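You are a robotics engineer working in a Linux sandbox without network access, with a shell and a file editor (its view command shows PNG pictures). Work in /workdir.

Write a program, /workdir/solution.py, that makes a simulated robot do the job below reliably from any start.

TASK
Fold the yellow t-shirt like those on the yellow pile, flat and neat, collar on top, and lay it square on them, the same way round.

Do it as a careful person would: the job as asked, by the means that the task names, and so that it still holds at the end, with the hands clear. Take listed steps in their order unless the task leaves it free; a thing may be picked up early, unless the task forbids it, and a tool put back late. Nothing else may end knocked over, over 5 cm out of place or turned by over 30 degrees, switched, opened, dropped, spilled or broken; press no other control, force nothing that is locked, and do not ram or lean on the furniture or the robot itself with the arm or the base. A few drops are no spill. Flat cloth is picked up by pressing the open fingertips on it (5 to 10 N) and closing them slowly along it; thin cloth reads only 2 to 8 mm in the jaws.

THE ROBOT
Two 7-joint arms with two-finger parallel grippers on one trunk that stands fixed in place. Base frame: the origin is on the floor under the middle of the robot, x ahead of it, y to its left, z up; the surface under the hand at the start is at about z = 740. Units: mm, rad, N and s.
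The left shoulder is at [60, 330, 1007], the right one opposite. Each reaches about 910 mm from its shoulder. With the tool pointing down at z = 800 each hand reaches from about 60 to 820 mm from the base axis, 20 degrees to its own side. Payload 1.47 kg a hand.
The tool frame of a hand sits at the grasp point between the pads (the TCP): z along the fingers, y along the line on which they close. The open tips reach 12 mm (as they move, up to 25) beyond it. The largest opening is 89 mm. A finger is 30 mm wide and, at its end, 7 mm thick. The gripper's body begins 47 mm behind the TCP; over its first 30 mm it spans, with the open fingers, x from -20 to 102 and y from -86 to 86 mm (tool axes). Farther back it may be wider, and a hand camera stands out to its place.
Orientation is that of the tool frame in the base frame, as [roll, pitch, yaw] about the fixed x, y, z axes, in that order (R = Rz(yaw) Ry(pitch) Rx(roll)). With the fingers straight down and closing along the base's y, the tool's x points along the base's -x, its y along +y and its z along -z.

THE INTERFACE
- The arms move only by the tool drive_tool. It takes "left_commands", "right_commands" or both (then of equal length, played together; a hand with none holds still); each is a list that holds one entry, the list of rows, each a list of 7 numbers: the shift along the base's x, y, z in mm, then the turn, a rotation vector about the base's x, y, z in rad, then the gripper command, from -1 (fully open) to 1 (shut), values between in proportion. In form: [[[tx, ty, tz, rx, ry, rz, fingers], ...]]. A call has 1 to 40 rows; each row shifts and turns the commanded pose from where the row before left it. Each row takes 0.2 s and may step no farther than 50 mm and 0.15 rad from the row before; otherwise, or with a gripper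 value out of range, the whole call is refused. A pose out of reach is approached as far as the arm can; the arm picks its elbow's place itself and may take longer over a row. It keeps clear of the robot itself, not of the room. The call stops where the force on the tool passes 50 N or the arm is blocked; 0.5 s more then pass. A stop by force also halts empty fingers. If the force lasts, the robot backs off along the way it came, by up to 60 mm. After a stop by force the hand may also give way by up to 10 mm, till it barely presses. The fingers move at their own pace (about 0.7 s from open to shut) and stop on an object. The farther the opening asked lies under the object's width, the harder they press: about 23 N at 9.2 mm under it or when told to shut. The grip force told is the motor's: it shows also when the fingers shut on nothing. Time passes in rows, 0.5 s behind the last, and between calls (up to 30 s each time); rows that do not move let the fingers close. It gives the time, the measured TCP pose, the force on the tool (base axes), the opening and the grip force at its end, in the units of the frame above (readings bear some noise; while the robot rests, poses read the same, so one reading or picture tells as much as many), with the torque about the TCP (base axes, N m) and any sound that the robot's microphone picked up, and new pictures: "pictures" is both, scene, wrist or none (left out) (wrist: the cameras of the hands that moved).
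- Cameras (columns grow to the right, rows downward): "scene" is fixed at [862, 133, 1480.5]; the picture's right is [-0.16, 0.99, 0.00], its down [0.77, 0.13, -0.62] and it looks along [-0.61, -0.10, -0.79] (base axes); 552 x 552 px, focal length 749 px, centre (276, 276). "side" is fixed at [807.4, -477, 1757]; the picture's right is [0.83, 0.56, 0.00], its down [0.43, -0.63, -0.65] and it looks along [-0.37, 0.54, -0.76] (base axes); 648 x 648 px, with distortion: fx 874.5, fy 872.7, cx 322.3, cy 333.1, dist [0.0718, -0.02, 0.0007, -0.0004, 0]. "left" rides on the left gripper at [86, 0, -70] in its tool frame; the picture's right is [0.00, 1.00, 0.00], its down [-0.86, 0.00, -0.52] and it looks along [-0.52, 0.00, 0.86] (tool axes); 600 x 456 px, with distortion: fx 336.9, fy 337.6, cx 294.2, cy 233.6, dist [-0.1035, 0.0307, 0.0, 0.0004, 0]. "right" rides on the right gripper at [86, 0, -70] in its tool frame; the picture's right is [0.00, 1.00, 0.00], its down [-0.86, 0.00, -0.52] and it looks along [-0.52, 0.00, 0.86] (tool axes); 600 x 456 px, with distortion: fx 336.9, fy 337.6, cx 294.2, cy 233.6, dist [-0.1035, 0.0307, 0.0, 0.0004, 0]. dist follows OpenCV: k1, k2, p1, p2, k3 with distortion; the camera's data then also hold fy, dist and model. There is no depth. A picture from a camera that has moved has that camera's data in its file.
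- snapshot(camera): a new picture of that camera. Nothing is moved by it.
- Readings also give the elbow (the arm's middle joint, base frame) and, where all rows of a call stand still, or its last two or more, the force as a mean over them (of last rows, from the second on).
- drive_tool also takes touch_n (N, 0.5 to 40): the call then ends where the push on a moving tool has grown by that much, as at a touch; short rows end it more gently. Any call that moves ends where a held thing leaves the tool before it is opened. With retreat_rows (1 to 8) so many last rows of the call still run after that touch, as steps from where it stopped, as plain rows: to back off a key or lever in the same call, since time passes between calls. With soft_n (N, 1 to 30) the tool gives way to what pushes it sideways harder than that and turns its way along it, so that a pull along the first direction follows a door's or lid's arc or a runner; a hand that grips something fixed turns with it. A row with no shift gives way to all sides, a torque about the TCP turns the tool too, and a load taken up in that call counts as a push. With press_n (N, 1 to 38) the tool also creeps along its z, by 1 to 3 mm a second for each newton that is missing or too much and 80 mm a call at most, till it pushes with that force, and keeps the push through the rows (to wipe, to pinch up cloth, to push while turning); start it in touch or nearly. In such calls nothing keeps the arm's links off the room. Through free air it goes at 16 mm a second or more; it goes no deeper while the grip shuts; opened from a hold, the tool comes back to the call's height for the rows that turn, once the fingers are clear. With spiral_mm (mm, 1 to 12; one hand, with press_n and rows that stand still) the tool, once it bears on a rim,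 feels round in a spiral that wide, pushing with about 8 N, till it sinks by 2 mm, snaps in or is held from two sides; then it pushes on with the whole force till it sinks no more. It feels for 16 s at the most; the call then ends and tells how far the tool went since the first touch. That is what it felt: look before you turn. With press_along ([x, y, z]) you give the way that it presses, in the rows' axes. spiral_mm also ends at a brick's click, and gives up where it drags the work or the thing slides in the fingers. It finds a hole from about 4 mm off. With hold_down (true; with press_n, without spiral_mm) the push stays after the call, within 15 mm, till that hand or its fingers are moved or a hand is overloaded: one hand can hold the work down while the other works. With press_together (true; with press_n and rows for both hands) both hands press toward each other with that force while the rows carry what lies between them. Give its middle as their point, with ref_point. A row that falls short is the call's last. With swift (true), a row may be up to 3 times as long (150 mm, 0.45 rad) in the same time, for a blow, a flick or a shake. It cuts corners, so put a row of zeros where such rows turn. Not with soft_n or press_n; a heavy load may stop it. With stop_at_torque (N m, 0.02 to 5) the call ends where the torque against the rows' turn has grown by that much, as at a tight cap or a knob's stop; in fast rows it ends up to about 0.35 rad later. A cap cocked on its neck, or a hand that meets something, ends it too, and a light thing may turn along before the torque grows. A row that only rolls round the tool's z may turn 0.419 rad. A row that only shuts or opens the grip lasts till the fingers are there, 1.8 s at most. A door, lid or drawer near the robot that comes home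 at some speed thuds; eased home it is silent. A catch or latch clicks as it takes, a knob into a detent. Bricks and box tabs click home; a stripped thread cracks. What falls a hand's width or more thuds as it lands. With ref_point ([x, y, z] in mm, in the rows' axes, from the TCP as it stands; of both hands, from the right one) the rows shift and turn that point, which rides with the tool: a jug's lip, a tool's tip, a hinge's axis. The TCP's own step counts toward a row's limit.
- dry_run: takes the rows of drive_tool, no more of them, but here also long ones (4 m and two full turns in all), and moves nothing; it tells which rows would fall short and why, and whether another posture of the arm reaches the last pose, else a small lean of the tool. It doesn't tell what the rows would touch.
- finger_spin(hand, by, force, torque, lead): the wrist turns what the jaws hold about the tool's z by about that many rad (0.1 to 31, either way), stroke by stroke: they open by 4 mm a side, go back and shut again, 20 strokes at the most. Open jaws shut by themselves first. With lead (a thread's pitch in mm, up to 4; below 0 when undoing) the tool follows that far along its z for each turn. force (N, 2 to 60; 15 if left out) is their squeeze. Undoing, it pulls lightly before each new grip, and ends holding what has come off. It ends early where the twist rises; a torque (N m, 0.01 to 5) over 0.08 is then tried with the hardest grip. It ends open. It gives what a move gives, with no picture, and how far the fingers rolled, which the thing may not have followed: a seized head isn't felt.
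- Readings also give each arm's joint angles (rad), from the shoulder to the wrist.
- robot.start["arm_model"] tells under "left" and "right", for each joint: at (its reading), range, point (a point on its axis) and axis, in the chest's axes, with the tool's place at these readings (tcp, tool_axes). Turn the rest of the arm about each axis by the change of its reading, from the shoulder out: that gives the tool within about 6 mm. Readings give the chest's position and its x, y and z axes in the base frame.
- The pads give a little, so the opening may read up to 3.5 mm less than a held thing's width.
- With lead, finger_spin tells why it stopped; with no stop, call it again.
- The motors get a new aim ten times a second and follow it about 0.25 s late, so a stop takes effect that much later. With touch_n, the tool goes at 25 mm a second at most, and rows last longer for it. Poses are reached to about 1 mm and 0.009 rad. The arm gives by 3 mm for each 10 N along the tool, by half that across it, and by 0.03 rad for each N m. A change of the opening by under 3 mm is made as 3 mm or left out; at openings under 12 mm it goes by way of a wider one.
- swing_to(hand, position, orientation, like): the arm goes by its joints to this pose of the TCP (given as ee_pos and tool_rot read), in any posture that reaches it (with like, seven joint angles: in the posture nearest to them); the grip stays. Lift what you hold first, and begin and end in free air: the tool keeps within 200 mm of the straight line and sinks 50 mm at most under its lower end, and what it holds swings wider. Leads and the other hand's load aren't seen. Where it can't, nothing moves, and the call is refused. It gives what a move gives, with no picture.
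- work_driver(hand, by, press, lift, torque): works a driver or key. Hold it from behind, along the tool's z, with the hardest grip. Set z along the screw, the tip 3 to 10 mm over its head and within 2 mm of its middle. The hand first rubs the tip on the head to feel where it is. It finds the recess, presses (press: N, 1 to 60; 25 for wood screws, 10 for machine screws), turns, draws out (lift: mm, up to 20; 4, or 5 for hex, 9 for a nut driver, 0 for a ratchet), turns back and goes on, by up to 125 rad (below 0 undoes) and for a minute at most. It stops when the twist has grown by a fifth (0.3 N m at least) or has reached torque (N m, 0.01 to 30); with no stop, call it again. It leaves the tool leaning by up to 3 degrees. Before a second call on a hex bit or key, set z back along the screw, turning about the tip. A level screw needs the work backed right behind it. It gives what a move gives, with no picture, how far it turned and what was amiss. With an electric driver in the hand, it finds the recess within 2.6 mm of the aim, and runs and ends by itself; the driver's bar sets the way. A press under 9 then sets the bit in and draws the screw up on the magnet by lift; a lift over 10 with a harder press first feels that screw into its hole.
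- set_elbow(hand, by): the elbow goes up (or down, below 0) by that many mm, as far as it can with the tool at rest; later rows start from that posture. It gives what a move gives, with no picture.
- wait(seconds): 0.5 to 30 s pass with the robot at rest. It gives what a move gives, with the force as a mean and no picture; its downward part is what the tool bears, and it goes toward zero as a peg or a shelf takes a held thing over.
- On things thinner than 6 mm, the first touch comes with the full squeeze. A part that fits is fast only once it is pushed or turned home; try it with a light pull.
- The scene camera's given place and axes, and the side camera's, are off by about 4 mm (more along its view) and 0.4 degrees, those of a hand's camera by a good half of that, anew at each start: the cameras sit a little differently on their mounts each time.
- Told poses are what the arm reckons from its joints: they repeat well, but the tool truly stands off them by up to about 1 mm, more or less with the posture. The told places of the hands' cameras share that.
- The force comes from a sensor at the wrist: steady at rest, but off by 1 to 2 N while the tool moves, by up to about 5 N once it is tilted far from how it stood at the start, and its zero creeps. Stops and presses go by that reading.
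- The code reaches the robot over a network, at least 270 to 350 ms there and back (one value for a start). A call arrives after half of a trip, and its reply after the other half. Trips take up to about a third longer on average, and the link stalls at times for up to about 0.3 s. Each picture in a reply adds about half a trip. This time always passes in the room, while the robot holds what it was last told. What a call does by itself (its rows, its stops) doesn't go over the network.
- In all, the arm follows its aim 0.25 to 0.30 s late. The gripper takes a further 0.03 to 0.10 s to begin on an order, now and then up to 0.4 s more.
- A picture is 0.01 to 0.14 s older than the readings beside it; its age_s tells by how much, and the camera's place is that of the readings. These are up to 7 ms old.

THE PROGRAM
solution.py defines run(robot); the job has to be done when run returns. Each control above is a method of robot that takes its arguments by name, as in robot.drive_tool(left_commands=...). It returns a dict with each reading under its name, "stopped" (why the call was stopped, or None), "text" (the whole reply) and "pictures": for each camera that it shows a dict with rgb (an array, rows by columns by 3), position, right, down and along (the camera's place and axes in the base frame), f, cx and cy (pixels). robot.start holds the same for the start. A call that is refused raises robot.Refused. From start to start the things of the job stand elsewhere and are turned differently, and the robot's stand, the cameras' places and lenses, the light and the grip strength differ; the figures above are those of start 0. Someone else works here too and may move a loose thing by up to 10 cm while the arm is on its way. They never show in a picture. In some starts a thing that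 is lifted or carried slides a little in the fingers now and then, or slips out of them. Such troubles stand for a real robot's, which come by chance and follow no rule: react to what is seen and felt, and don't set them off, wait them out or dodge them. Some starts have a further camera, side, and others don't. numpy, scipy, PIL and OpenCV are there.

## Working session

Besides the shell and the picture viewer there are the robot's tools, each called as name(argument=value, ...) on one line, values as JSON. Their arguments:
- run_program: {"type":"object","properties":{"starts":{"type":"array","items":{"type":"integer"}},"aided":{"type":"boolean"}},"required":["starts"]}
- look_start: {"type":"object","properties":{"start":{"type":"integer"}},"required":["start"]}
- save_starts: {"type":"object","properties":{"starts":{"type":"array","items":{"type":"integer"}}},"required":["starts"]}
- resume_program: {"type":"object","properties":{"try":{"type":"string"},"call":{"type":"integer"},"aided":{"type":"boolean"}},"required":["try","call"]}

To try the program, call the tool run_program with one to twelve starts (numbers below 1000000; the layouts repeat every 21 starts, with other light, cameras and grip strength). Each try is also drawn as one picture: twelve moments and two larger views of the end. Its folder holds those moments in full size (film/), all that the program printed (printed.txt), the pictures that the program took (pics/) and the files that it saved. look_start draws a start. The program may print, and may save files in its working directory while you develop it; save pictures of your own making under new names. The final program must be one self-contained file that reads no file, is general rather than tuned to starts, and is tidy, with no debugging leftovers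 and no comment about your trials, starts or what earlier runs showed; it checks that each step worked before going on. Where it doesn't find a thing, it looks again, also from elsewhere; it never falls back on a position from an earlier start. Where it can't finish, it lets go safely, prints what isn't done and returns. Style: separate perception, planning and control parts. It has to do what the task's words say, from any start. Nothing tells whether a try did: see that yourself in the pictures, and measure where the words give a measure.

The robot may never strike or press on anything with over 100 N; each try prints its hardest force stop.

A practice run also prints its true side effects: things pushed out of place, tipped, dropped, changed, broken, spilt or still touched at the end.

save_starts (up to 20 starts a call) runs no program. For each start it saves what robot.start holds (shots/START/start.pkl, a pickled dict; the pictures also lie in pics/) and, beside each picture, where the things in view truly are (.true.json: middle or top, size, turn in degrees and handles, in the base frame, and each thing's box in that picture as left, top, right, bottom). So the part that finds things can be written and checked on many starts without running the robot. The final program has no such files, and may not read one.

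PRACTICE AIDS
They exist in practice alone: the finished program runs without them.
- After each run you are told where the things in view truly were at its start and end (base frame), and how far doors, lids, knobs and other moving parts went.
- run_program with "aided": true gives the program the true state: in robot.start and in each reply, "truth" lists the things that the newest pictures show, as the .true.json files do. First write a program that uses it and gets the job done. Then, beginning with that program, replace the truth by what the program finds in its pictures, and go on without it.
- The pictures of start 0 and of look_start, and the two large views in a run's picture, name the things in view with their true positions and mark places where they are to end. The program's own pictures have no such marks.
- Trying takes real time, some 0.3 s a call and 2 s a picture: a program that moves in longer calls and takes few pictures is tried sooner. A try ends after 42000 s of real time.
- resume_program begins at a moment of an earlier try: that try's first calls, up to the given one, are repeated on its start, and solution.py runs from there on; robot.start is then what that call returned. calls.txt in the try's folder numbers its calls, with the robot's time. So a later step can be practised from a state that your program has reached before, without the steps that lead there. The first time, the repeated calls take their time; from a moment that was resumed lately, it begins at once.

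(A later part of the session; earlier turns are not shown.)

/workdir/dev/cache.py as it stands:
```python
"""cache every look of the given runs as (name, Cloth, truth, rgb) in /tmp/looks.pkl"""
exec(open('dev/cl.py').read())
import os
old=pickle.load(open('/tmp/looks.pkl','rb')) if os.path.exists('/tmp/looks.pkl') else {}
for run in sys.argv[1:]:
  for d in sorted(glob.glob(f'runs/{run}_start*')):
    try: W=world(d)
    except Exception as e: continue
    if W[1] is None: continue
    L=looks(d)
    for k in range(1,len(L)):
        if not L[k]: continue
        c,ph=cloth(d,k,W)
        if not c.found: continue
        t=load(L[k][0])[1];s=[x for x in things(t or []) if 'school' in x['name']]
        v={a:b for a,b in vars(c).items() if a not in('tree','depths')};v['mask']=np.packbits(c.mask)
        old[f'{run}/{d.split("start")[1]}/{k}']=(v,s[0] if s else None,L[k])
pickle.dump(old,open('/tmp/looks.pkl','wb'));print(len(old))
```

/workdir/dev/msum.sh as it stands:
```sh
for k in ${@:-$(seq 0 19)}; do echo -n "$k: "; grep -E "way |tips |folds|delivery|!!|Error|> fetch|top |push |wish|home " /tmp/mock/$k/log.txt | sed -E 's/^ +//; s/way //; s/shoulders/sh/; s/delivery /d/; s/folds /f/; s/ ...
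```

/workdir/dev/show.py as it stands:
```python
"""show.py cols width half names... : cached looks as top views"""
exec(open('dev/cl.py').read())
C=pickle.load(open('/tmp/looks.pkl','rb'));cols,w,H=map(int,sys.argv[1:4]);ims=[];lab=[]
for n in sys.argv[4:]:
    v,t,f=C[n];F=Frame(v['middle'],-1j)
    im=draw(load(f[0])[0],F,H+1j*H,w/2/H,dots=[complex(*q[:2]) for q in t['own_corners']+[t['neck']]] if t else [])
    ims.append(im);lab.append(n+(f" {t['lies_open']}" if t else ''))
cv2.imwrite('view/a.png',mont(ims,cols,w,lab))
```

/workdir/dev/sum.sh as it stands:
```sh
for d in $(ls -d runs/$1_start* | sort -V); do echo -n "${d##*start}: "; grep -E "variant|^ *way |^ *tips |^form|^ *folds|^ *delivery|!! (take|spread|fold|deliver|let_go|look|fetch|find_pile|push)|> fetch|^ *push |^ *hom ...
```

run_program(starts=[34,25,40,36,54,35], aided=true)

```text
start 34: the program ran to its end; ended at 1215 s after 484 calls; force stops 0; side effects: none; picture: runs/022_start34/film.png
truly, at the start (base frame, mm): yellow school t-shirt middle [393.0, 39.0, 766.0], its own corners (two of the hem, then the upper outer ends) [[410.0, 33.0, 741.0], [375.0, 90.0, 741.0], [353.0, 125.0, 745.0], [460.0, -33.0, 741.0]], the middle of its top edge [390.0, 154.0, 741.0], 24% lying open; folded yellow t-shirt middle [519.0, -392.0, 771.0], turned -64.0 degrees
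truly, at the end (base frame, mm): yellow school t-shirt middle [511.0, -407.0, 797.0], its own corners (two of the hem, then the upper outer ends) [[547.0, -328.0, 786.0], [601.0, -431.0, 785.0], [593.0, -472.0, 786.0], [547.0, -389.0, 792.0]], the middle of its top edge [619.0, -342.0, 783.0], 30% lying open; folded yellow t-shirt middle [519.0, -392.0, 771.0], turned -64.0 degrees; folded yellow t-shirt middle [521.0, -403.0, 750.0], turned -66.0 degrees
Setback: a pinch took no cloth
Done: the shirt lies folded on the pile.

start 25: the program ran to its end; ended at 574 s after 225 calls; force stops 0; side effects: none; picture: runs/022_start25/film.png
truly, at the start (base frame, mm): yellow school t-shirt middle [685.0, 267.0, 766.0], its own corners (two of the hem, then the upper outer ends) [[699.0, 254.0, 741.0], [691.0, 320.0, 741.0], [685.0, 362.0, 745.0], [716.0, 173.0, 741.0]], the middle of its top edge [731.0, 373.0, 741.0], 24% lying open; folded yellow t-shirt middle [666.0, -83.0, 771.0], turned -121.0 degrees; folded yellow t-shirt middle [658.0, -85.0, 750.0], turned -124.0 degrees
truly, at the end (base frame, mm): yellow school t-shirt middle [665.0, -73.0, 796.0], its own corners (two of the hem, then the upper outer ends) [[764.0, -52.0, 792.0], [697.0, -155.0, 792.0], [673.0, -144.0, 792.0], [751.0, -29.0, 799.0]], the middle of its top edge [762.0, -141.0, 777.0], 29% lying open; folded yellow t-shirt middle [664.0, -75.0, 771.0], turned -121.0 degrees; folded yellow t-shirt middle [664.0, -74.0, 750.0], turned -121.0 degrees
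Done: the shirt lies folded on the pile.

start 40: the program ran to its end; ended at 579 s after 218 calls; force stops 0; side effects: none; picture: runs/022_start40/film.png
truly, at the start (base frame, mm): yellow school t-shirt middle [660.0, 253.0, 766.0], its own corners (two of the hem, then the upper outer ends) [[674.0, 240.0, 741.0], [666.0, 306.0, 741.0], [660.0, 348.0, 745.0], [692.0, 160.0, 741.0]], the middle of its top edge [705.0, 359.0, 741.0], 24% lying open; folded yellow t-shirt middle [668.0, 37.0, 771.0], turned -114.0 degrees; folded yellow t-shirt middle [662.0, 35.0, 750.0], turned -116.0 degrees
truly, at the end (base frame, mm): yellow school t-shirt middle [660.0, 45.0, 797.0], its own corners (two of the hem, then the upper outer ends) [[752.0, 65.0, 783.0], [707.0, 0.0, 792.0], [683.0, -38.0, 796.0], [739.0, 73.0, 795.0]], the middle of its top edge [764.0, -14.0, 779.0], 28% lying open; folded yellow t-shirt middle [662.0, 47.0, 771.0], turned -113.0 degrees; folded yellow t-shirt middle [664.0, 45.0, 750.0], turned -112.0 degrees
Done: the shirt lies folded on the pile.

start 36: the program ran to its end; ended at 968 s after 391 calls; force stops 0; side effects: none; picture: runs/022_start36/film.png
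truly, at the start (base frame, mm): yellow school t-shirt middle [413.0, 165.0, 766.0], its own corners (two of the hem, then the upper outer ends) [[429.0, 154.0, 741.0], [412.0, 219.0, 741.0], [401.0, 260.0, 745.0], [456.0, 76.0, 741.0]], the middle of its top edge [445.0, 276.0, 741.0], 24% lying open; folded yellow t-shirt middle [578.0, -73.0, 771.0], turned -56.0 degrees; folded yellow t-shirt middle [580.0, -84.0, 750.0], turned -58.0 degrees
truly, at the end (base frame, mm): yellow school t-shirt middle [552.0, -71.0, 794.0], its own corners (two of the hem, then the upper outer ends) [[587.0, -1.0, 788.0], [629.0, -58.0, 791.0], [604.0, -13.0, 793.0], [541.0, 33.0, 791.0]], the middle of its top edge [650.0, 4.0, 783.0], 31% lying open; folded yellow t-shirt middle [569.0, -69.0, 771.0], turned -52.0 degrees; folded yellow t-shirt middle [569.0, -74.0, 750.0], turned -53.0 degrees
Setback: a pinch took no cloth
Setback: a pinch took no cloth
Done: the shirt lies folded on the pile.

start 54: the program ran to its end; ended at 1473 s after 575 calls; force stops 0; side effects: none; picture: runs/022_start54/film.png
truly, at the start (base frame, mm): yellow school t-shirt middle [516.0, 330.0, 766.0], its own corners (two of the hem, then the upper outer ends) [[534.0, 325.0, 741.0], [495.0, 379.0, 741.0], [469.0, 412.0, 745.0], [589.0, 263.0, 741.0]], the middle of its top edge [504.0, 444.0, 741.0], 24% lying open; folded yellow t-shirt middle [594.0, 60.0, 771.0], turned -78.0 degrees; folded yellow t-shirt middle [596.0, 58.0, 750.0], turned -81.0 degrees
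truly, at the end (base frame, mm): yellow school t-shirt middle [583.0, 403.0, 761.0], its own corners (two of the hem, then the upper outer ends) [[608.0, 363.0, 771.0], [630.0, 518.0, 777.0], [616.0, 373.0, 750.0], [632.0, 410.0, 743.0]], the middle of its top edge [526.0, 259.0, 764.0], 28% lying open; folded yellow t-shirt middle [579.0, 67.0, 771.0], turned -75.0 degrees; folded yellow t-shirt middle [582.0, 70.0, 750.0], turned -75.0 degrees
Setback: the cloth slipped out of the fingers
Setback: a move was stopped: stopped in row 21 (right hand): the held thing left the tool; the commanded pose is now the measured one
Not done: the shirt does not lie folded on the pile.

start 35: the program ran to its end; ended at 1229 s after 473 calls; force stops 0; side effects: none; picture: runs/022_start35/film.png
truly, at the start (base frame, mm): yellow school t-shirt middle [454.0, 303.0, 766.0], its own corners (two of the hem, then the upper outer ends) [[473.0, 299.0, 741.0], [431.0, 351.0, 741.0], [405.0, 384.0, 745.0], [530.0, 239.0, 741.0]], the middle of its top edge [438.0, 417.0, 741.0], 24% lying open; folded yellow t-shirt middle [582.0, -54.0, 771.0], turned -115.0 degrees; folded yellow t-shirt middle [576.0, -56.0, 750.0], turned -117.0 degrees
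truly, at the end (base frame, mm): yellow school t-shirt middle [570.0, -46.0, 797.0], its own corners (two of the hem, then the upper outer ends) [[653.0, -61.0, 800.0], [620.0, -99.0, 795.0], [591.0, -112.0, 795.0], [625.0, -8.0, 795.0]], the middle of its top edge [677.0, -90.0, 783.0], 26% lying open; folded yellow t-shirt middle [582.0, -50.0, 771.0], turned -113.0 degrees; folded yellow t-shirt middle [582.0, -50.0, 750.0], turned -113.0 degrees
Done: the shirt lies folded on the pile.
```

```bash
cd /workdir; bash dev/sum.sh 022 2500; grep -E "^ *(TRUTH|top )" runs/022_*/log.txt | cut -c1-220; python dev/pk.py 022_start25 022_start40 022_start34 022_start35 022_start36
```

```text
25: |;push L @-122 @-88;|;tips 3.8 @-8 147.2;|;hem inf;tips 0.9 @-90 241.4;|;sh 11.7 @82;|;hem 10.9 @82;| @83 430.0 {};f[inf 0.8];sh 12.4 @82;|;hem 12.8 @82;| @83 430.0 {};f[1.5 0.8];| @83 430.8 [1];f[0.7];| @83 431.3 [1, -1];f[3.1];| @83 208.6 [1, -1];d1.0;top (12,26) -0.5 [388.0 0.0 0.0 0.0];home @-87 @-122;push R @-87 @-122;home @-120 @-122;
 t=573.5/11284
34: |;tips 0.2 @-90 101.6;|;tips 0.4 @-67 157.2;|;tips 0.1 @-105 220.3;|;hem 25.4 @-173;|;sh 3.4 @82;| @80 430.0 {};f[0.6 0.0];| @80 430.4 [1];f[0.0];|;hem 3.2 @90;|;sh 3.6 @82;|;tips 0.7 @-90 197.0;|;sh 8.8 @82;|;hem 25.3 @-173;|;sh 3.4 @82;| @80 430.0 {};f[0.8 0.0];| @80 431.0 [1];f[0.0];| @80 436.5 [1, -1];f[1.1];| @80 208.5 [1, -1];d1.2;top (12,11) -7.3 [516.0 72.0 0.0 0.0];> fetch [(518,-395) (563,-373) (474,-418)] 41.0;|;tips 0.7 @-112 198.8;|;tips 0.5 @-98 177.7;|;sh 3.2 @82;| @83 430.0 {};f[0.6 0.0];| @83 431.1 [1];f[0.0];| @83 435.1 [1, -1];f[1.0];!! take ('a pinch took no cloth');!! fold ('a pinch took no cloth');| @83 429.7 [1, -1];f[1.2];| @83 214.1 [1, -1];d1.2;top (3,12) 6.4 [2040.0 748.0 132.0 0.0];
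 t=1213.6/21492
35: |;push R @-114 @-80;|;> fetch arr(11,);|;tips 0.3 @-98 192.2;|;sh 26.2 @7;|;hem 2.8 @82;|;sh 3.2 @82;| @82 430.0 {};f[0.6 0.2];| @82 432.0 [1];f[0.2];|;hem 3.6 @90;|;sh 3.6 @82;|;hem 2.3 @82;|;sh 3.3 @82;| @83 430.0 {};f[0.4 0.0];| @83 431.6 [1];f[0.0];| @83 432.9 [1, -1];f[1.2];| @83 221.8 [1, -1];d1.1;top (-1,23) 6.5 [2052.0 1252.0 372.0 20.0];> fetch [(540,-308) (590,-302) (491,-315)] 41.0;|;tips 0.6 @-98 216.8;|;tips 0.5 @-75 177.7;|;sh 3.5 @82;|;hem 2.5 @82;| @82 430.0 {};f[0.5 0.0];| @82 431.4 [1];f[0.0];| @82 432.5 [1, -1];f[1.5];| @82 208.6 [1, -1];d1.1;top (7,11) 1.7 [148.0 0.0 0.0 0.0];home @-82 @-114;push R @-82 @-114;home @-112 @-114;
 t=1228.3/20814
36: |;push R @-54 @-72;|;> fetch arr(10,);|;tips 0.3 @75 224.1;|;hem 3.3 @90;|;sh 4.4 @90;|;hem 3.7 @90;| @92 430.0 {};f[0.2 0.4];| @92 438.7 [-1];f[0.2];| @92 443.6 [-1, 1];f[1.5];!! take ('a pinch took no cloth');!! fold ('a pinch took no cloth');|;hem 4.8 @98;|;sh 4.7 @90;|;!! take ('a pinch took no cloth');!! spread ('a pinch took no cloth');|;sh 4.4 @90;|;hem 3.5 @90;|;sh 6.5 @90;|;tips 0.3 @-90 117.2;|;sh 4.2 @90;| @93 430.0 {};f[0.1 0.2];| @93 432.7 [-1];f[0.1];| @93 432.4 [-1, 1];f[1.5];| @93 224.4 [-1, 1];d1.1;top (6,10) -3.6 [1992.0 544.0 0.0 0.0];home @-74 @-54;push R @-74 @-54;home @-51 @-54;
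 t=967.1/19178
40: |;push L @-113 @-88;|;tips 2.6 @-8 150.1;|;tips 1.8 @-90 187.7;|;sh 27.6 @-8;|;hem 9.7 @82;| @85 430.0 {};f[inf inf];sh 11.7 @90;|;hem 12.6 @82;| @83 430.0 {};f[1.7 0.5];| @83 430.0 [1];f[0.6];| @83 432.2 [1, -1];f[3.4];| @83 200.3 [1, -1];d1.0;top (5,20) -1.9 [112.0 12.0 0.0 0.0];home @-88 @-113;push R @-88 @-113;home @-111 @-113;
 t=578.8/12477
54: |;push L @-77 @-77;|;tips 2.7 @-90 149.9;|;hem 27.0 @-173;|;sh 8.0 @82;| @82 430.0 {};f[1.2 0.3];| @82 428.8 [1];f[0.3];| @82 431.4 [1, -1];f[2.2];| @82 209.8 [1, -1];d1.1;top (31,28) -4.5 [948.0 364.0 8.0 0.0];> fetch [(625,-222) (674,-212) (577,-233)] 41.0;|;tips 2.8 @90 165.2;|;tips 2.3 @-90 172.0;|;sh 7.5 @82;|;hem 7.2 @82;| @84 430.0 {};f[0.7 0.4];| @84 433.7 [1];f[0.4];| @84 436.6 [1, -1];f[2.3];!! fold ('the cloth slipped out of the fingers');| @84 211.3 [1, -1];d1.3;top (16,17) 0.2 [12.0 0.0 0.0 0.0];> fetch [(626,-223) (675,-213) (577,-234)] 41.0;|;tips 2.6 @-90 180.6;|;tips 1.8 @-165 176.9;| @90 430.0 {};f[1.4 0.4];| @90 430.0 [1];f[0.4];| @90 434.1 [1, -1];f[inf];hem inf;tips 1.9 @82 203.7;|;sh 8.2 @82;!! spread (' row 21 (R hand): the held thing L the tool;|;tips 2.4 @-150 170.2;|;tips 1.9 @-90 217.1;|;tips 2.4 @-8 179.2;|;sh 7.8 @82;home @-78 @-77;> fetch arr(11,) avoid=@-77;home @-77 @-77;> fetch arr(11,) avoid=@-77;home @-77 @-77;push R @-77 @-77;home @106 @-77;home @-74 @-77;
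 t=1472.5/22294
runs/022_start25/log.txt:  top (12,26) -0.53 [388.00 0.00 0.00 0.00]
runs/022_start25/log.txt:TRUTH corners (103,107) (-79,117) (-80,-101) (87,-96) own (-69,75) (54,71) (57,45) (-82,52) neck (10,118) top 819.00
runs/022_start34/log.txt:  top (12,11) -7.31 [516.00 72.00 0.00 0.00]
runs/022_start34/log.txt:TRUTH corners (103,87) (-81,105) (-85,-98) (77,-112) own (-51,67) (44,58) (77,17) (30,42) neck (16,102) top 824.00
runs/022_start34/log.txt:  top (3,12) 6.41 [2040.00 748.00 132.00 0.00]
runs/022_start34/log.txt:TRUTH corners (103,105) (-79,101) (-76,-120) (85,-108) own (-47,56) (69,57) (102,31) (7,28) neck (-1,114) top 819.00
runs/022_start35/log.txt:  top (-1,23) 6.50 [2052.00 1252.00 372.00 20.00]
runs/022_start35/log.txt:TRUTH corners (86,112) (-90,112) (-68,-125) (82,-118) own (-39,43) (38,19) (47,32) (-72,46) neck (-12,116) top 818.00
runs/022_start35/log.txt:  top (7,11) 1.79 [148.00 0.00 0.00 0.00]
runs/022_start35/log.txt:TRUTH corners (89,103) (-75,107) (-82,-98) (78,-114) own (-18,72) (29,56) (51,35) (-57,26) neck (-1,105) top 821.00
runs/022_start36/log.txt:  top (6,10) -3.69 [1992.00 544.00 0.00 0.00]
runs/022_start36/log.txt:TRUTH corners (107,89) (-88,95) (-84,-123) (76,-119) own (-38,53) (32,50) (-17,59) (-94,38) neck (-2,105) top 815.00
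runs/022_start40/log.txt:  top (5,20) -1.93 [112.00 12.00 0.00 0.00]
runs/022_start40/log.txt:TRUTH corners (-74,112) (-82,-95) (81,-97) (91,108) own (-51,78) (26,61) (71,52) (-53,63) neck (18,118) top 822.00
runs/022_start54/log.txt:  top (31,28) -4.55 [948.00 364.00 8.00 0.00]
runs/022_start54/log.txt:TRUTH corners (97,107) (-72,112) (-71,-104) (88,-114) own (-44,69) (36,59) (67,16) (-46,62) neck (36,115) top 822.00
runs/022_start54/log.txt:  top (16,17) 0.24 [12.00 0.00 0.00 0.00]
runs/022_start54/log.txt:TRUTH corners (89,98) (-72,105) (-74,-108) (76,-114) own (-20,60) (26,58) (39,-12) (-59,35) neck (20,102) top 830.00
```

View /workdir/view/a.png

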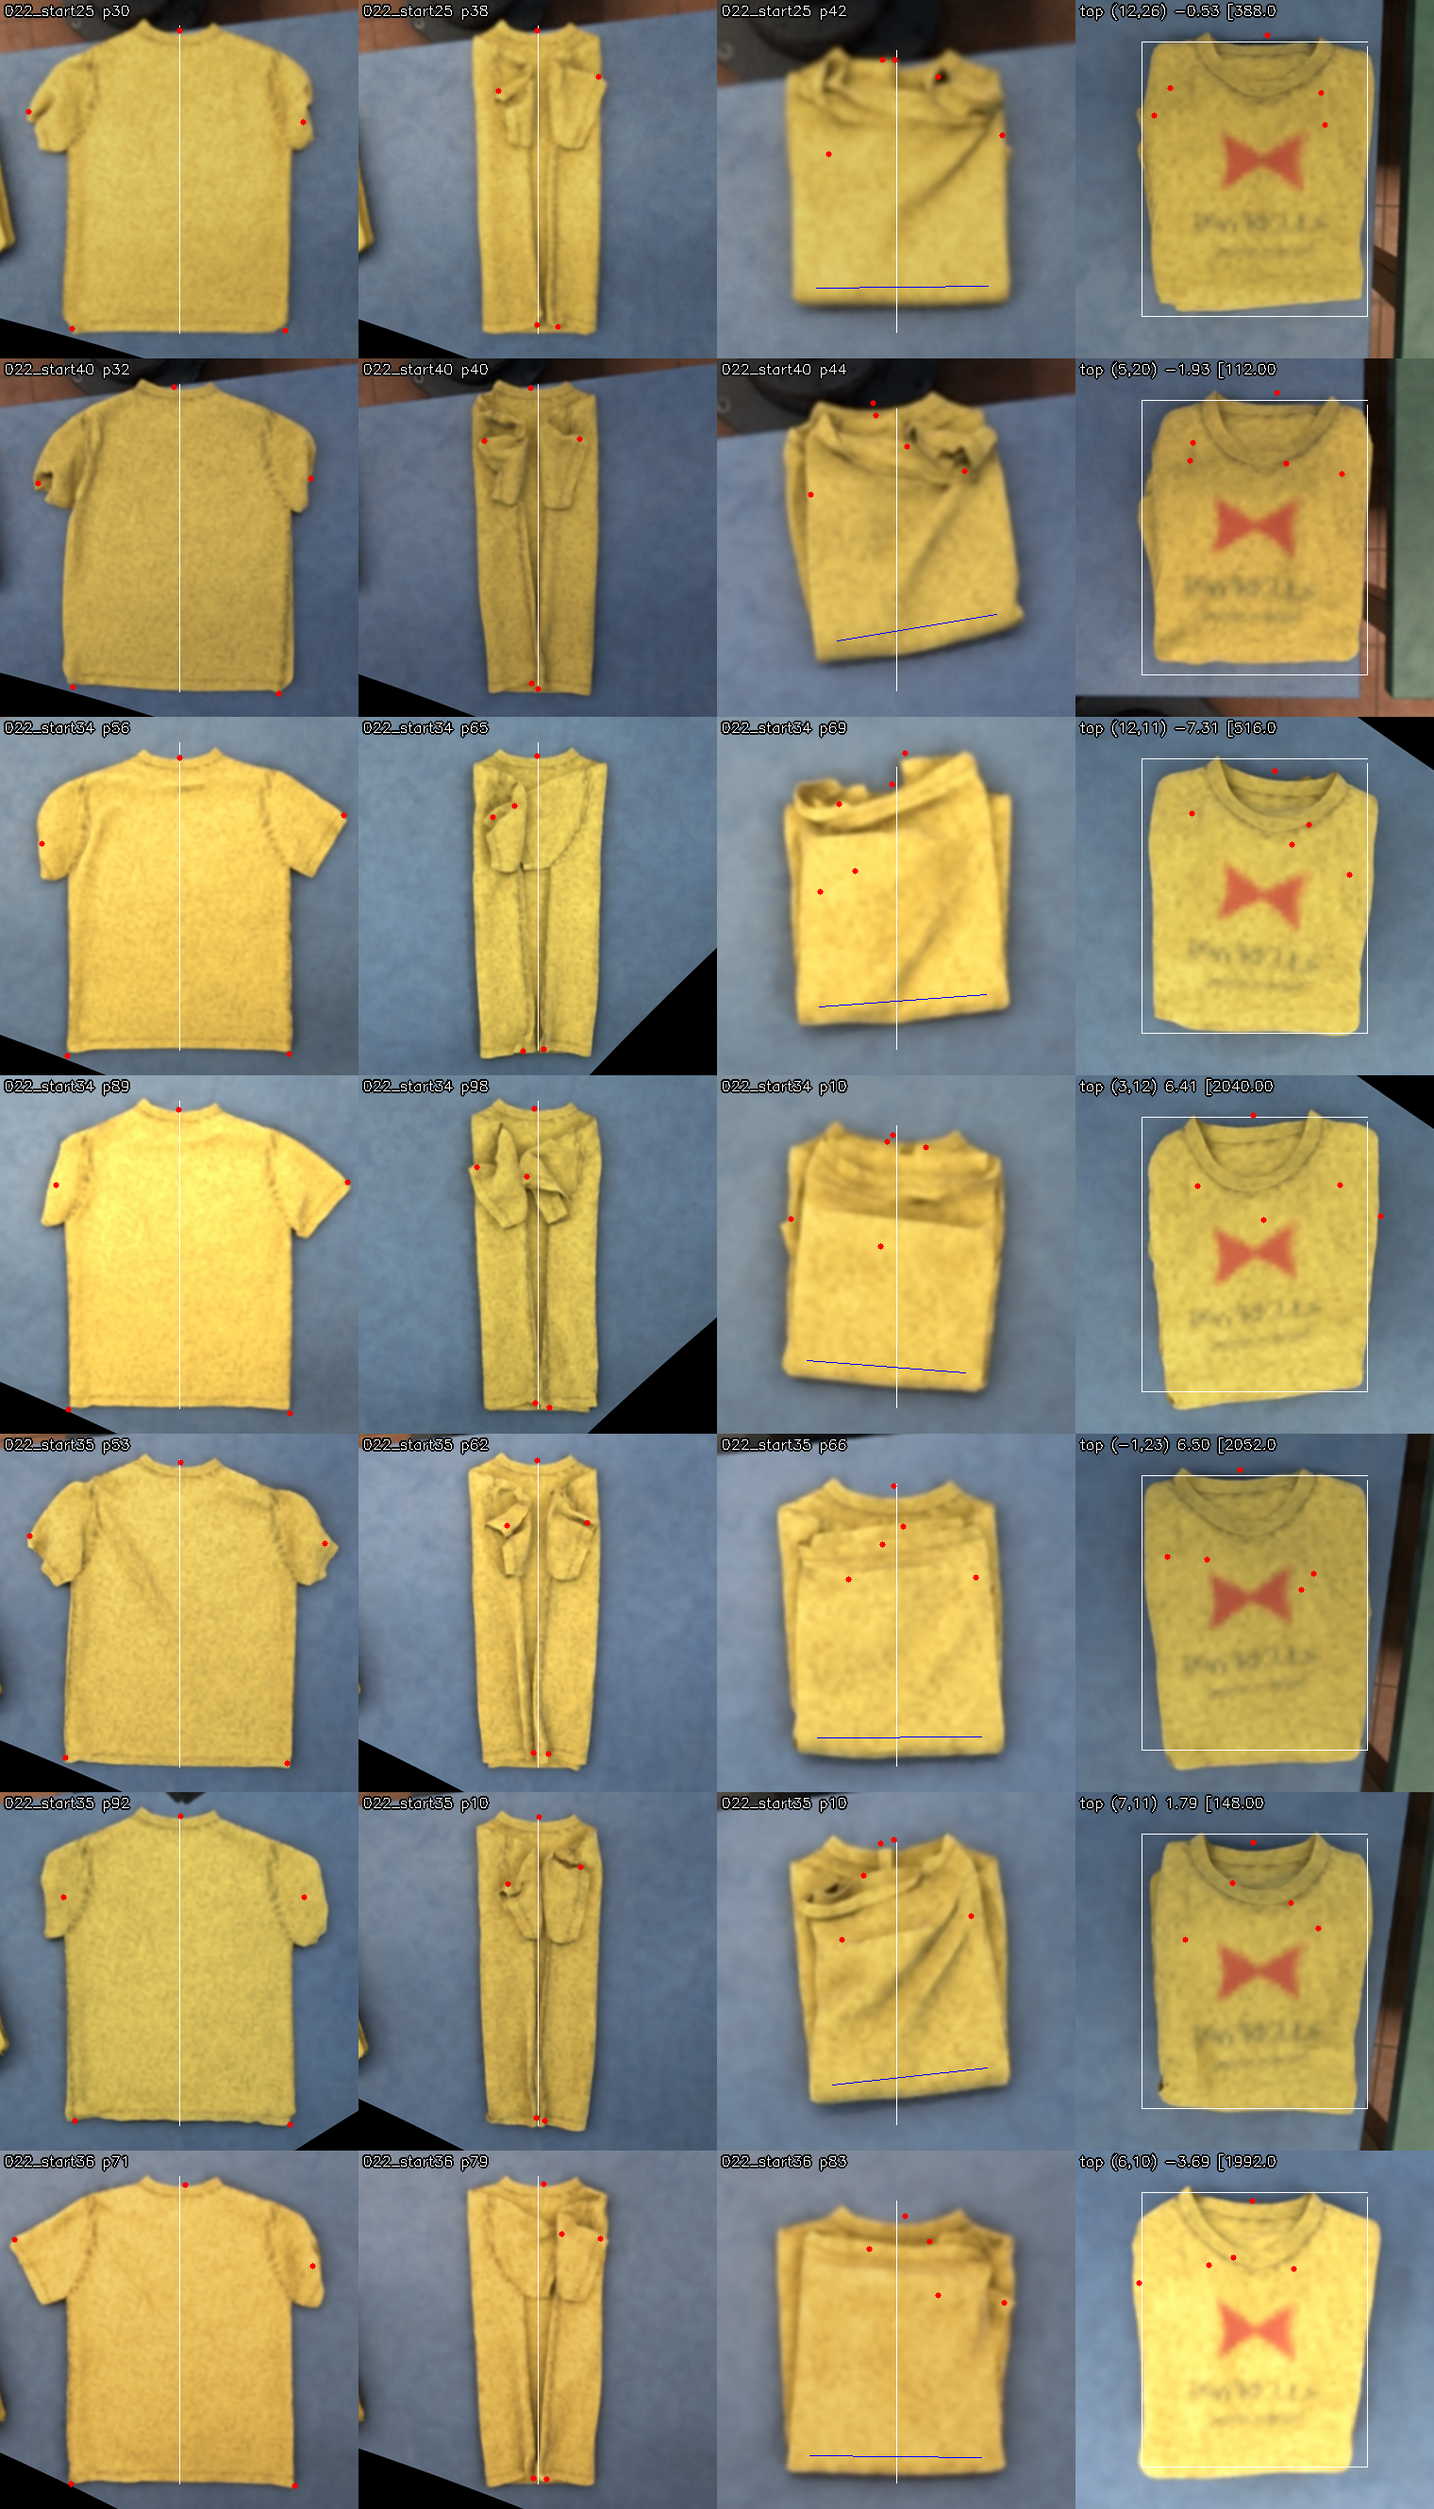

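```bash
cd /workdir; ls -l --time-style=full-iso runs/022_start54/log.txt runs/022_start54/film.png runs/022_start25/log.txt runs/022_start25/p01* solution.py | cut -c24-; nproc; uptime; for s in 34 35 36 54 25 40; do echo == $s; grep -E "^ *(offs|flat|chosen|folds|tips|> fetch|!! take)" runs/022_start$s/log.txt | sed -E 's/^ +//; s/\.00//g; s/F\[.*//' | cut -c1-90 | tr '\n' ';'; echo; done; time python dev/cache.py 022 | tail -2
```

```text
t   34615 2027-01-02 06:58:38.202449956 +0000 runs/022_start25/log.txt
t  823506 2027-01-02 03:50:41.590719101 +0000 runs/022_start25/p01_left.pkl
t 1217590 1970-01-01 00:00:00.000000000 +0000 runs/022_start54/film.png
t   90645 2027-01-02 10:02:07.259125262 +0000 runs/022_start54/log.txt
t   92172 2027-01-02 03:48:56.838017362 +0000 solution.py
2
 21:12:03 up 1 day, 11:52,  0 users,  load average: 0.13, 0.03, 0.01
== 34
tips 0.26 ;tips 0.44 ;tips 0.11 ;chosen hem;flat 0.02 432.26 314.07 3.18 1048;chosen shoulders;flat 0.02 427.53 312.77 4.23 2960;folds [0.62 0.05];offs 430.45 [3 1 -1 2 4 4 0 0];folds [0.05];offs 435.34 [0 -1 -3 -1 2 2 -1 -2] [5 20 15 14 13 11 10 11];chosen hem;chosen shoulders;tips 0.70 ;flat 0.04 430.38 267.03 12.79 10888;chosen shoulders;flat 0.06 427.95 290.88 6.80 12164;chosen hem;flat 0.01 435.24 308.73 5.73 3316;chosen shoulders;flat 0.02 422.51 315.06 4.57 1496;folds [0.82 0.05];offs 431.07 [8 5 3 5 6 7 8 3];folds [0.04];offs 436.54 [5 2 1 4 4 5 6 3] [-1 0 3 5 6 6 6 5];folds [1.10];offs 208.57 [5 5 5 5 5 5 6 9] [2 1 -2 -1 -1 -1 -1 -2];> fetch [(518,-395) (563,-373) (474,-418)] 41;tips 0.71 ;tips 0.54 ;chosen shoulders;flat 0.06 430.42 314.21 4.73 256;folds [0.60 0.04];offs 431.19 [-3 2 -1 -2 0 3 7 9];folds [0.04];offs 435.14 [-6 -1 -4 -3 -1 1 6 6] [2 8 1 1 1 -1 1 0];folds [1.06];!! take Setback('a pinch took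 no cloth');offs 429.76 [-5 -1 -2 -1 0 4 9 8] [-1 7 1 2 2 -1 -1 -2];folds [1.20];offs 214.18 [-3 -1 -1 -2 -3 -5 -6 -7] [-1 3 5 1 4 5 6 9];
== 35
> fetch arr(11,);tips 0.37 ;chosen shoulders;flat 0.13 394.79 153.60 36.85 12284;flat 0.14 402.39 208.78 35.76 11136;chosen hem;chosen shoulders;flat 0.25 428.38 293.48 65.58 1224;flat 0.01 429.16 319.44 3.97 612;folds [0.63 0.28];offs 432.09 [4 3 3 6 7 5 3 0];folds [0.28];offs 429.37 [18 31 11 12 11 11 6 2] [-2 -1 -2 -2 -1 0 -2 -3];chosen hem;chosen shoulders;chosen hem;flat 0.04 438.68 305.34 11.03 3516;chosen shoulders;flat 0.05 435.20 322.03 5.44 1764;folds [0.49 0.07];offs 431.62 [-8 -2 0 1 2 2 1 -1];folds [0.07];offs 432.96 [-7 -1 0 2 2 2 0 -2] [4 3 3 5 3 3 4 0];folds [1.28];offs 221.85 [-7 -4 -2 -1 1 2 4 5] [6 4 4 4 3 1 1 -2];> fetch [(540,-308) (590,-302) (491,-315)] 41;tips 0.64 ;tips 0.53 ;flat 0.08 424.49 306.08 4.07 1928;chosen shoulders;chosen hem;flat 0.04 439.71 318.75 9.26 396;folds [0.53 0.04];offs 431.45 [-5 -1 -2 0 0 0 -2 -4];folds [0.04];offs 432.51 [-5 0 -1 0 1 2 1 -3] [-6 -6 -7 -4 -3 -4 -5 -8];folds [1.56];offs 208.67 [-1 1 2 3 3 5 6 10] [-4 -6 -6 -8 -8 -10 -11 -13];
== 36
> fetch arr(10,);tips 0.31 ;chosen hem;flat 0.07 425.72 313.32 23.86 4200;flat 0.20 413.02 315.21 46.69 920;chosen shoulders;flat 0.06 433.55 316.24 21.29 2120;flat 0.19 427.01 320.84 46 812;chosen hem;flat 0.05 428.69 316.01 9 2080;flat 0.24 420.96 294.38 63.03 1696;folds [0.20 0.41];offs 438.79 [7 7 8 8 7 7 7 5];folds [0.21];offs 443.69 [5 5 7 8 6 7 7 7] [2 10 4 2 3 4 3 0];folds [1.57];!! take Setback('a pinch took no cloth');offs 440.87 [5 5 8 10 8 7 7 7] [2 8 6 2 5 6 5 -2];chosen hem;chosen shoulders;!! take Setback('a pinch took no cloth');chosen shoulders;chosen hem;chosen shoulders;tips 0.39 ;chosen shoulders;flat 0.03 431.66 316.77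 6.31 604;folds [0.17 0.24];offs 432.73 [9 8 9 8 7 6 7 2];folds [0.17];offs 432.45 [9 8 9 8 7 6 7 3] [4 6 3 4 6 5 2 1];folds [1.59];offs 224.46 [9 9 9 9 9 9 9 9] [6 8 6 6 3 1 2 3];
== 54
tips 2.72 ;chosen hem;chosen shoulders;flat 0.12 434.30 321.23 3.40 288;folds [1.29 0.36];offs 428.89 [-4 -4 -2 2 4 6 7 8];folds [0.34];offs 431.44 [-3 -4 -2 2 4 6 7 8] [-7 -7 -6 -5 -4 -5 -7 -11];folds [2.22];offs 209.84 [2 3 4 8 11 14 16 17] [-6 -8 -8 -10 -11 -12 -14 -15];> fetch [(625,-222) (674,-212) (577,-233)] 41;tips 2.86 ;tips 2.34 ;chosen shoulders;chosen hem;flat 0.05 436.85 318.97 3.96 192;folds [0.73 0.41];offs 433.74 [-2 1 0 3 4 5 7 10];folds [0.41];offs 436.66 [-2 1 0 3 4 4 5 8] [-10 -7 -9 -8 -7 -9 -10 -11];folds [2.39];offs 211.37 [0 0 1 0 0 0 0 0] [-8 -9 -8 -7 -8 -7 -6 -5];> fetch [(626,-223) (675,-213) (577,-234)] 41;tips 2.60 ;tips 1.82 ;flat 0.03 425.98 312.03 9.48 1612;folds [1.43 0.42];offs 430.02 [-7 -3 -9 -6 -3 -2 0 3];folds [0.41];offs 434.17 [-3 -1 -6 -7 -5 -4 -1 1] [-9 -7 -7 -7 -7 -7 -5 -9];folds [inf];tips 1.94 ;flat 0.12 422.21 280.61 29.11 12420;chosen shoulders;tips 2.44 ;tips 1.95 ;tips 2.49 ;flat 0.18 423.14 249.62 48.52 7348;flat 0.45 413.49 195.19 123.51 7560;chosen shoulders;> fetch arr(11,) avoid=;> fetch arr(11,) avoid=;
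== 25
tips 3.82 ;tips 0.93 ;chosen shoulders;chosen hem;flat 0.09 429.68 316.61 3.71 920;folds [inf 0.86];chosen shoulders;chosen hem;flat 0.05 437.44 315.79 2.55 552;folds [1.58 0.80];offs 430.86 [-2 2 2 5 7 8 8 8];folds [0.79];offs 431.36 [-2 2 2 5 6 8 8 8] [0 -1 -1 -1 1 1 0 1];folds [3.16];offs 208.60 [-2 2 4 3 4 5 8 9] [1 1 0 -2 -1 -1 0 1];
== 40
tips 2.61 ;tips 1.83 ;chosen shoulders;flat 0.24 386.37 160.46 63.81 6664;chosen hem;flat 0.08 443.83 306.84 4.32 1740;folds [inf inf];chosen shoulders;flat 0.05 422.68 314.62 10.43 1236;chosen hem;flat 0.07 437.38 320.65 8.51 2420;folds [1.73 0.58];offs 430.09 [-10 -4 -2 1 2 2 3 3];folds [0.64];offs 432.22 [-9 -4 -2 1 1 1 1 1] [0 2 1 0 0 0 -4 -8];folds [3.45];offs 200.39 [-2 3 6 8 11 14 15 19] [1 1 0 -1 -5 -8 -11 -15];
568
real	0m35.611s
user	0m26.008s
sys	0m5.392s
```

```bash
cd /workdir; python dev/show.py 6 320 310 022/34/7 022/34/8 022/34/9 022/34/10 022/34/11 022/34/12 022/35/7 022/35/8 022/35/9 022/35/10 022/35/20 022/35/21 022/36/8 022/36/9 022/36/10 022/36/11 022/36/12 022/36/13 022/36/14 022/36/15 022/54/20 022/54/21 022/54/22 022/54/25; grep -B9 -A1 "!! take" runs/022_start3[46]/log.txt | grep -E "take|drive12" | cut -c1-260
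```

```text
runs/022_start34/log.txt-  > take {l:P[(740,77) h0 yaw-82 lean0.65@-82] r:P[(722,-49) h0 yaw83 lean0.65@83]} thickness=10.00 shift=(-17,2)
runs/022_start34/log.txt-    #435 drive12 t=1103.8/20723 l:[723.4  93.4 771.6]F[ 1.2 -0.5  5.5]w2.7 J[ 0.1  0.8  0.8 -1.8] ey285 r:[704.9 -62.2 771.2]F[2.5 0.3 6. ]w0.0 J[ 0.5  0.4  0.6 -1.6] ey-331  
runs/022_start34/log.txt:    !! take Setback('a pinch took no cloth')
runs/022_start36/log.txt-  > take {l:P[(772,174) h0 yaw-73 lean0.50@-73] r:P[(764,49) h0 yaw77 lean0.80@77]} thickness=10.00 shift=(-17,-0)
runs/022_start36/log.txt-    #153 drive12 t=382.9/7031 l:[754.4 185.3 772.4]F[ 0.4 -0.5  5.3]w2.8 J[ 0.5  0.1  0.7 -1.3] ey367 r:[745.4  31.8 770.5]F[0.3 0.8 5. ]w0.0 J[ 0.5  0.5  0.6 -1.5] ey-284  
runs/022_start36/log.txt:    !! take Setback('a pinch took no cloth')
runs/022_start36/log.txt-      #201 drive12 t=504.8/9821 l:[702.7 233.9 935.2]F[-0.3  0.2 -0.2]w39.6 J[ 0.   0.2  1.2 -1.5] ey314 r:[703.9 -37.4 936. ]F[-0.4  0.2 -0.6]w40.0 J[-0.   0.6  1.  -1.3] ey-257  
runs/022_start36/log.txt-      #207 drive12 t=515.8/10003 l:[733.  229.8 769.8]F[-2.1  0.2  6.2]w3.6 J[ 0.   0.2  1.  -1.6] ey310 r:[731.2 -24.  769.5]F[-3.3 -0.3  6.4]w0.0 J[ 0.   0.6  0.7 -1.4] ey-242  
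runs/022_start36/log.txt:      !! take Setback('a pinch took no cloth')
```

View /workdir/view/a.png

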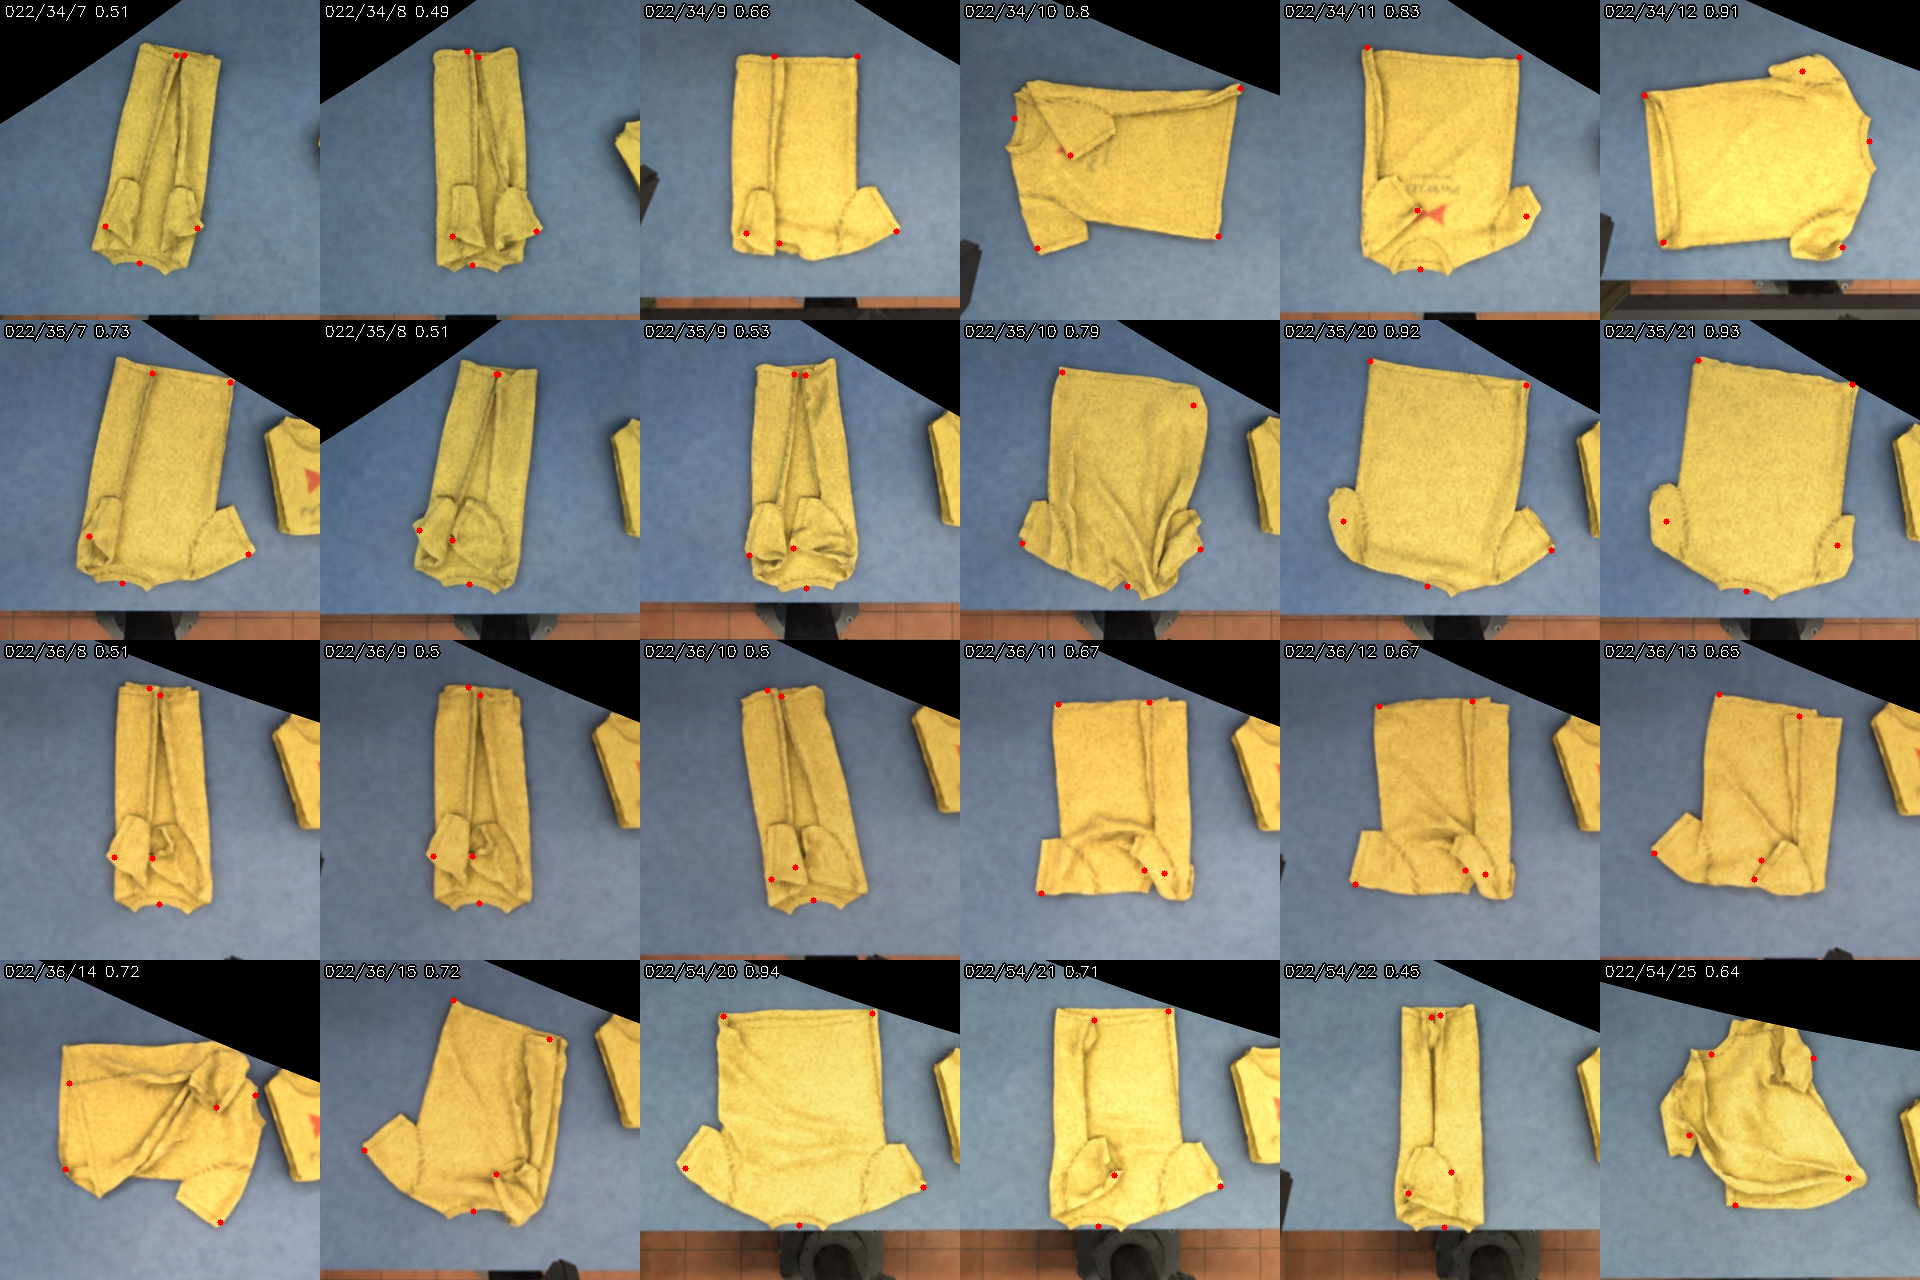

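```bash
cd /workdir; cp solution.py /tmp/solution_022.py; printf 'def run(robot):\n    return\n' > solution.py
```

```text
(no output)
```

resume_program(try="022_start25", call=1)

```text
start 25: the program ran to its end; ended at 4 s after 0 calls; force stops 0; side effects: none; picture: runs/023_start25/film.png
truly, at the start (base frame, mm): yellow school t-shirt middle [685.0, 267.0, 766.0], its own corners (two of the hem, then the upper outer ends) [[699.0, 254.0, 741.0], [691.0, 320.0, 741.0], [685.0, 362.0, 745.0], [716.0, 173.0, 741.0]], the middle of its top edge [731.0, 373.0, 741.0], 24% lying open; folded yellow t-shirt middle [666.0, -83.0, 771.0], turned -121.0 degrees; folded yellow t-shirt middle [658.0, -85.0, 750.0], turned -124.0 degrees
truly, at the end (base frame, mm): yellow school t-shirt middle [685.0, 267.0, 766.0], its own corners (two of the hem, then the upper outer ends) [[699.0, 254.0, 741.0], [691.0, 320.0, 741.0], [685.0, 362.0, 745.0], [716.0, 173.0, 741.0]], the middle of its top edge [731.0, 373.0, 741.0], 24% lying open; folded yellow t-shirt middle [666.0, -83.0, 771.0], turned -121.0 degrees; folded yellow t-shirt middle [658.0, -85.0, 750.0], turned -124.0 degrees
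```

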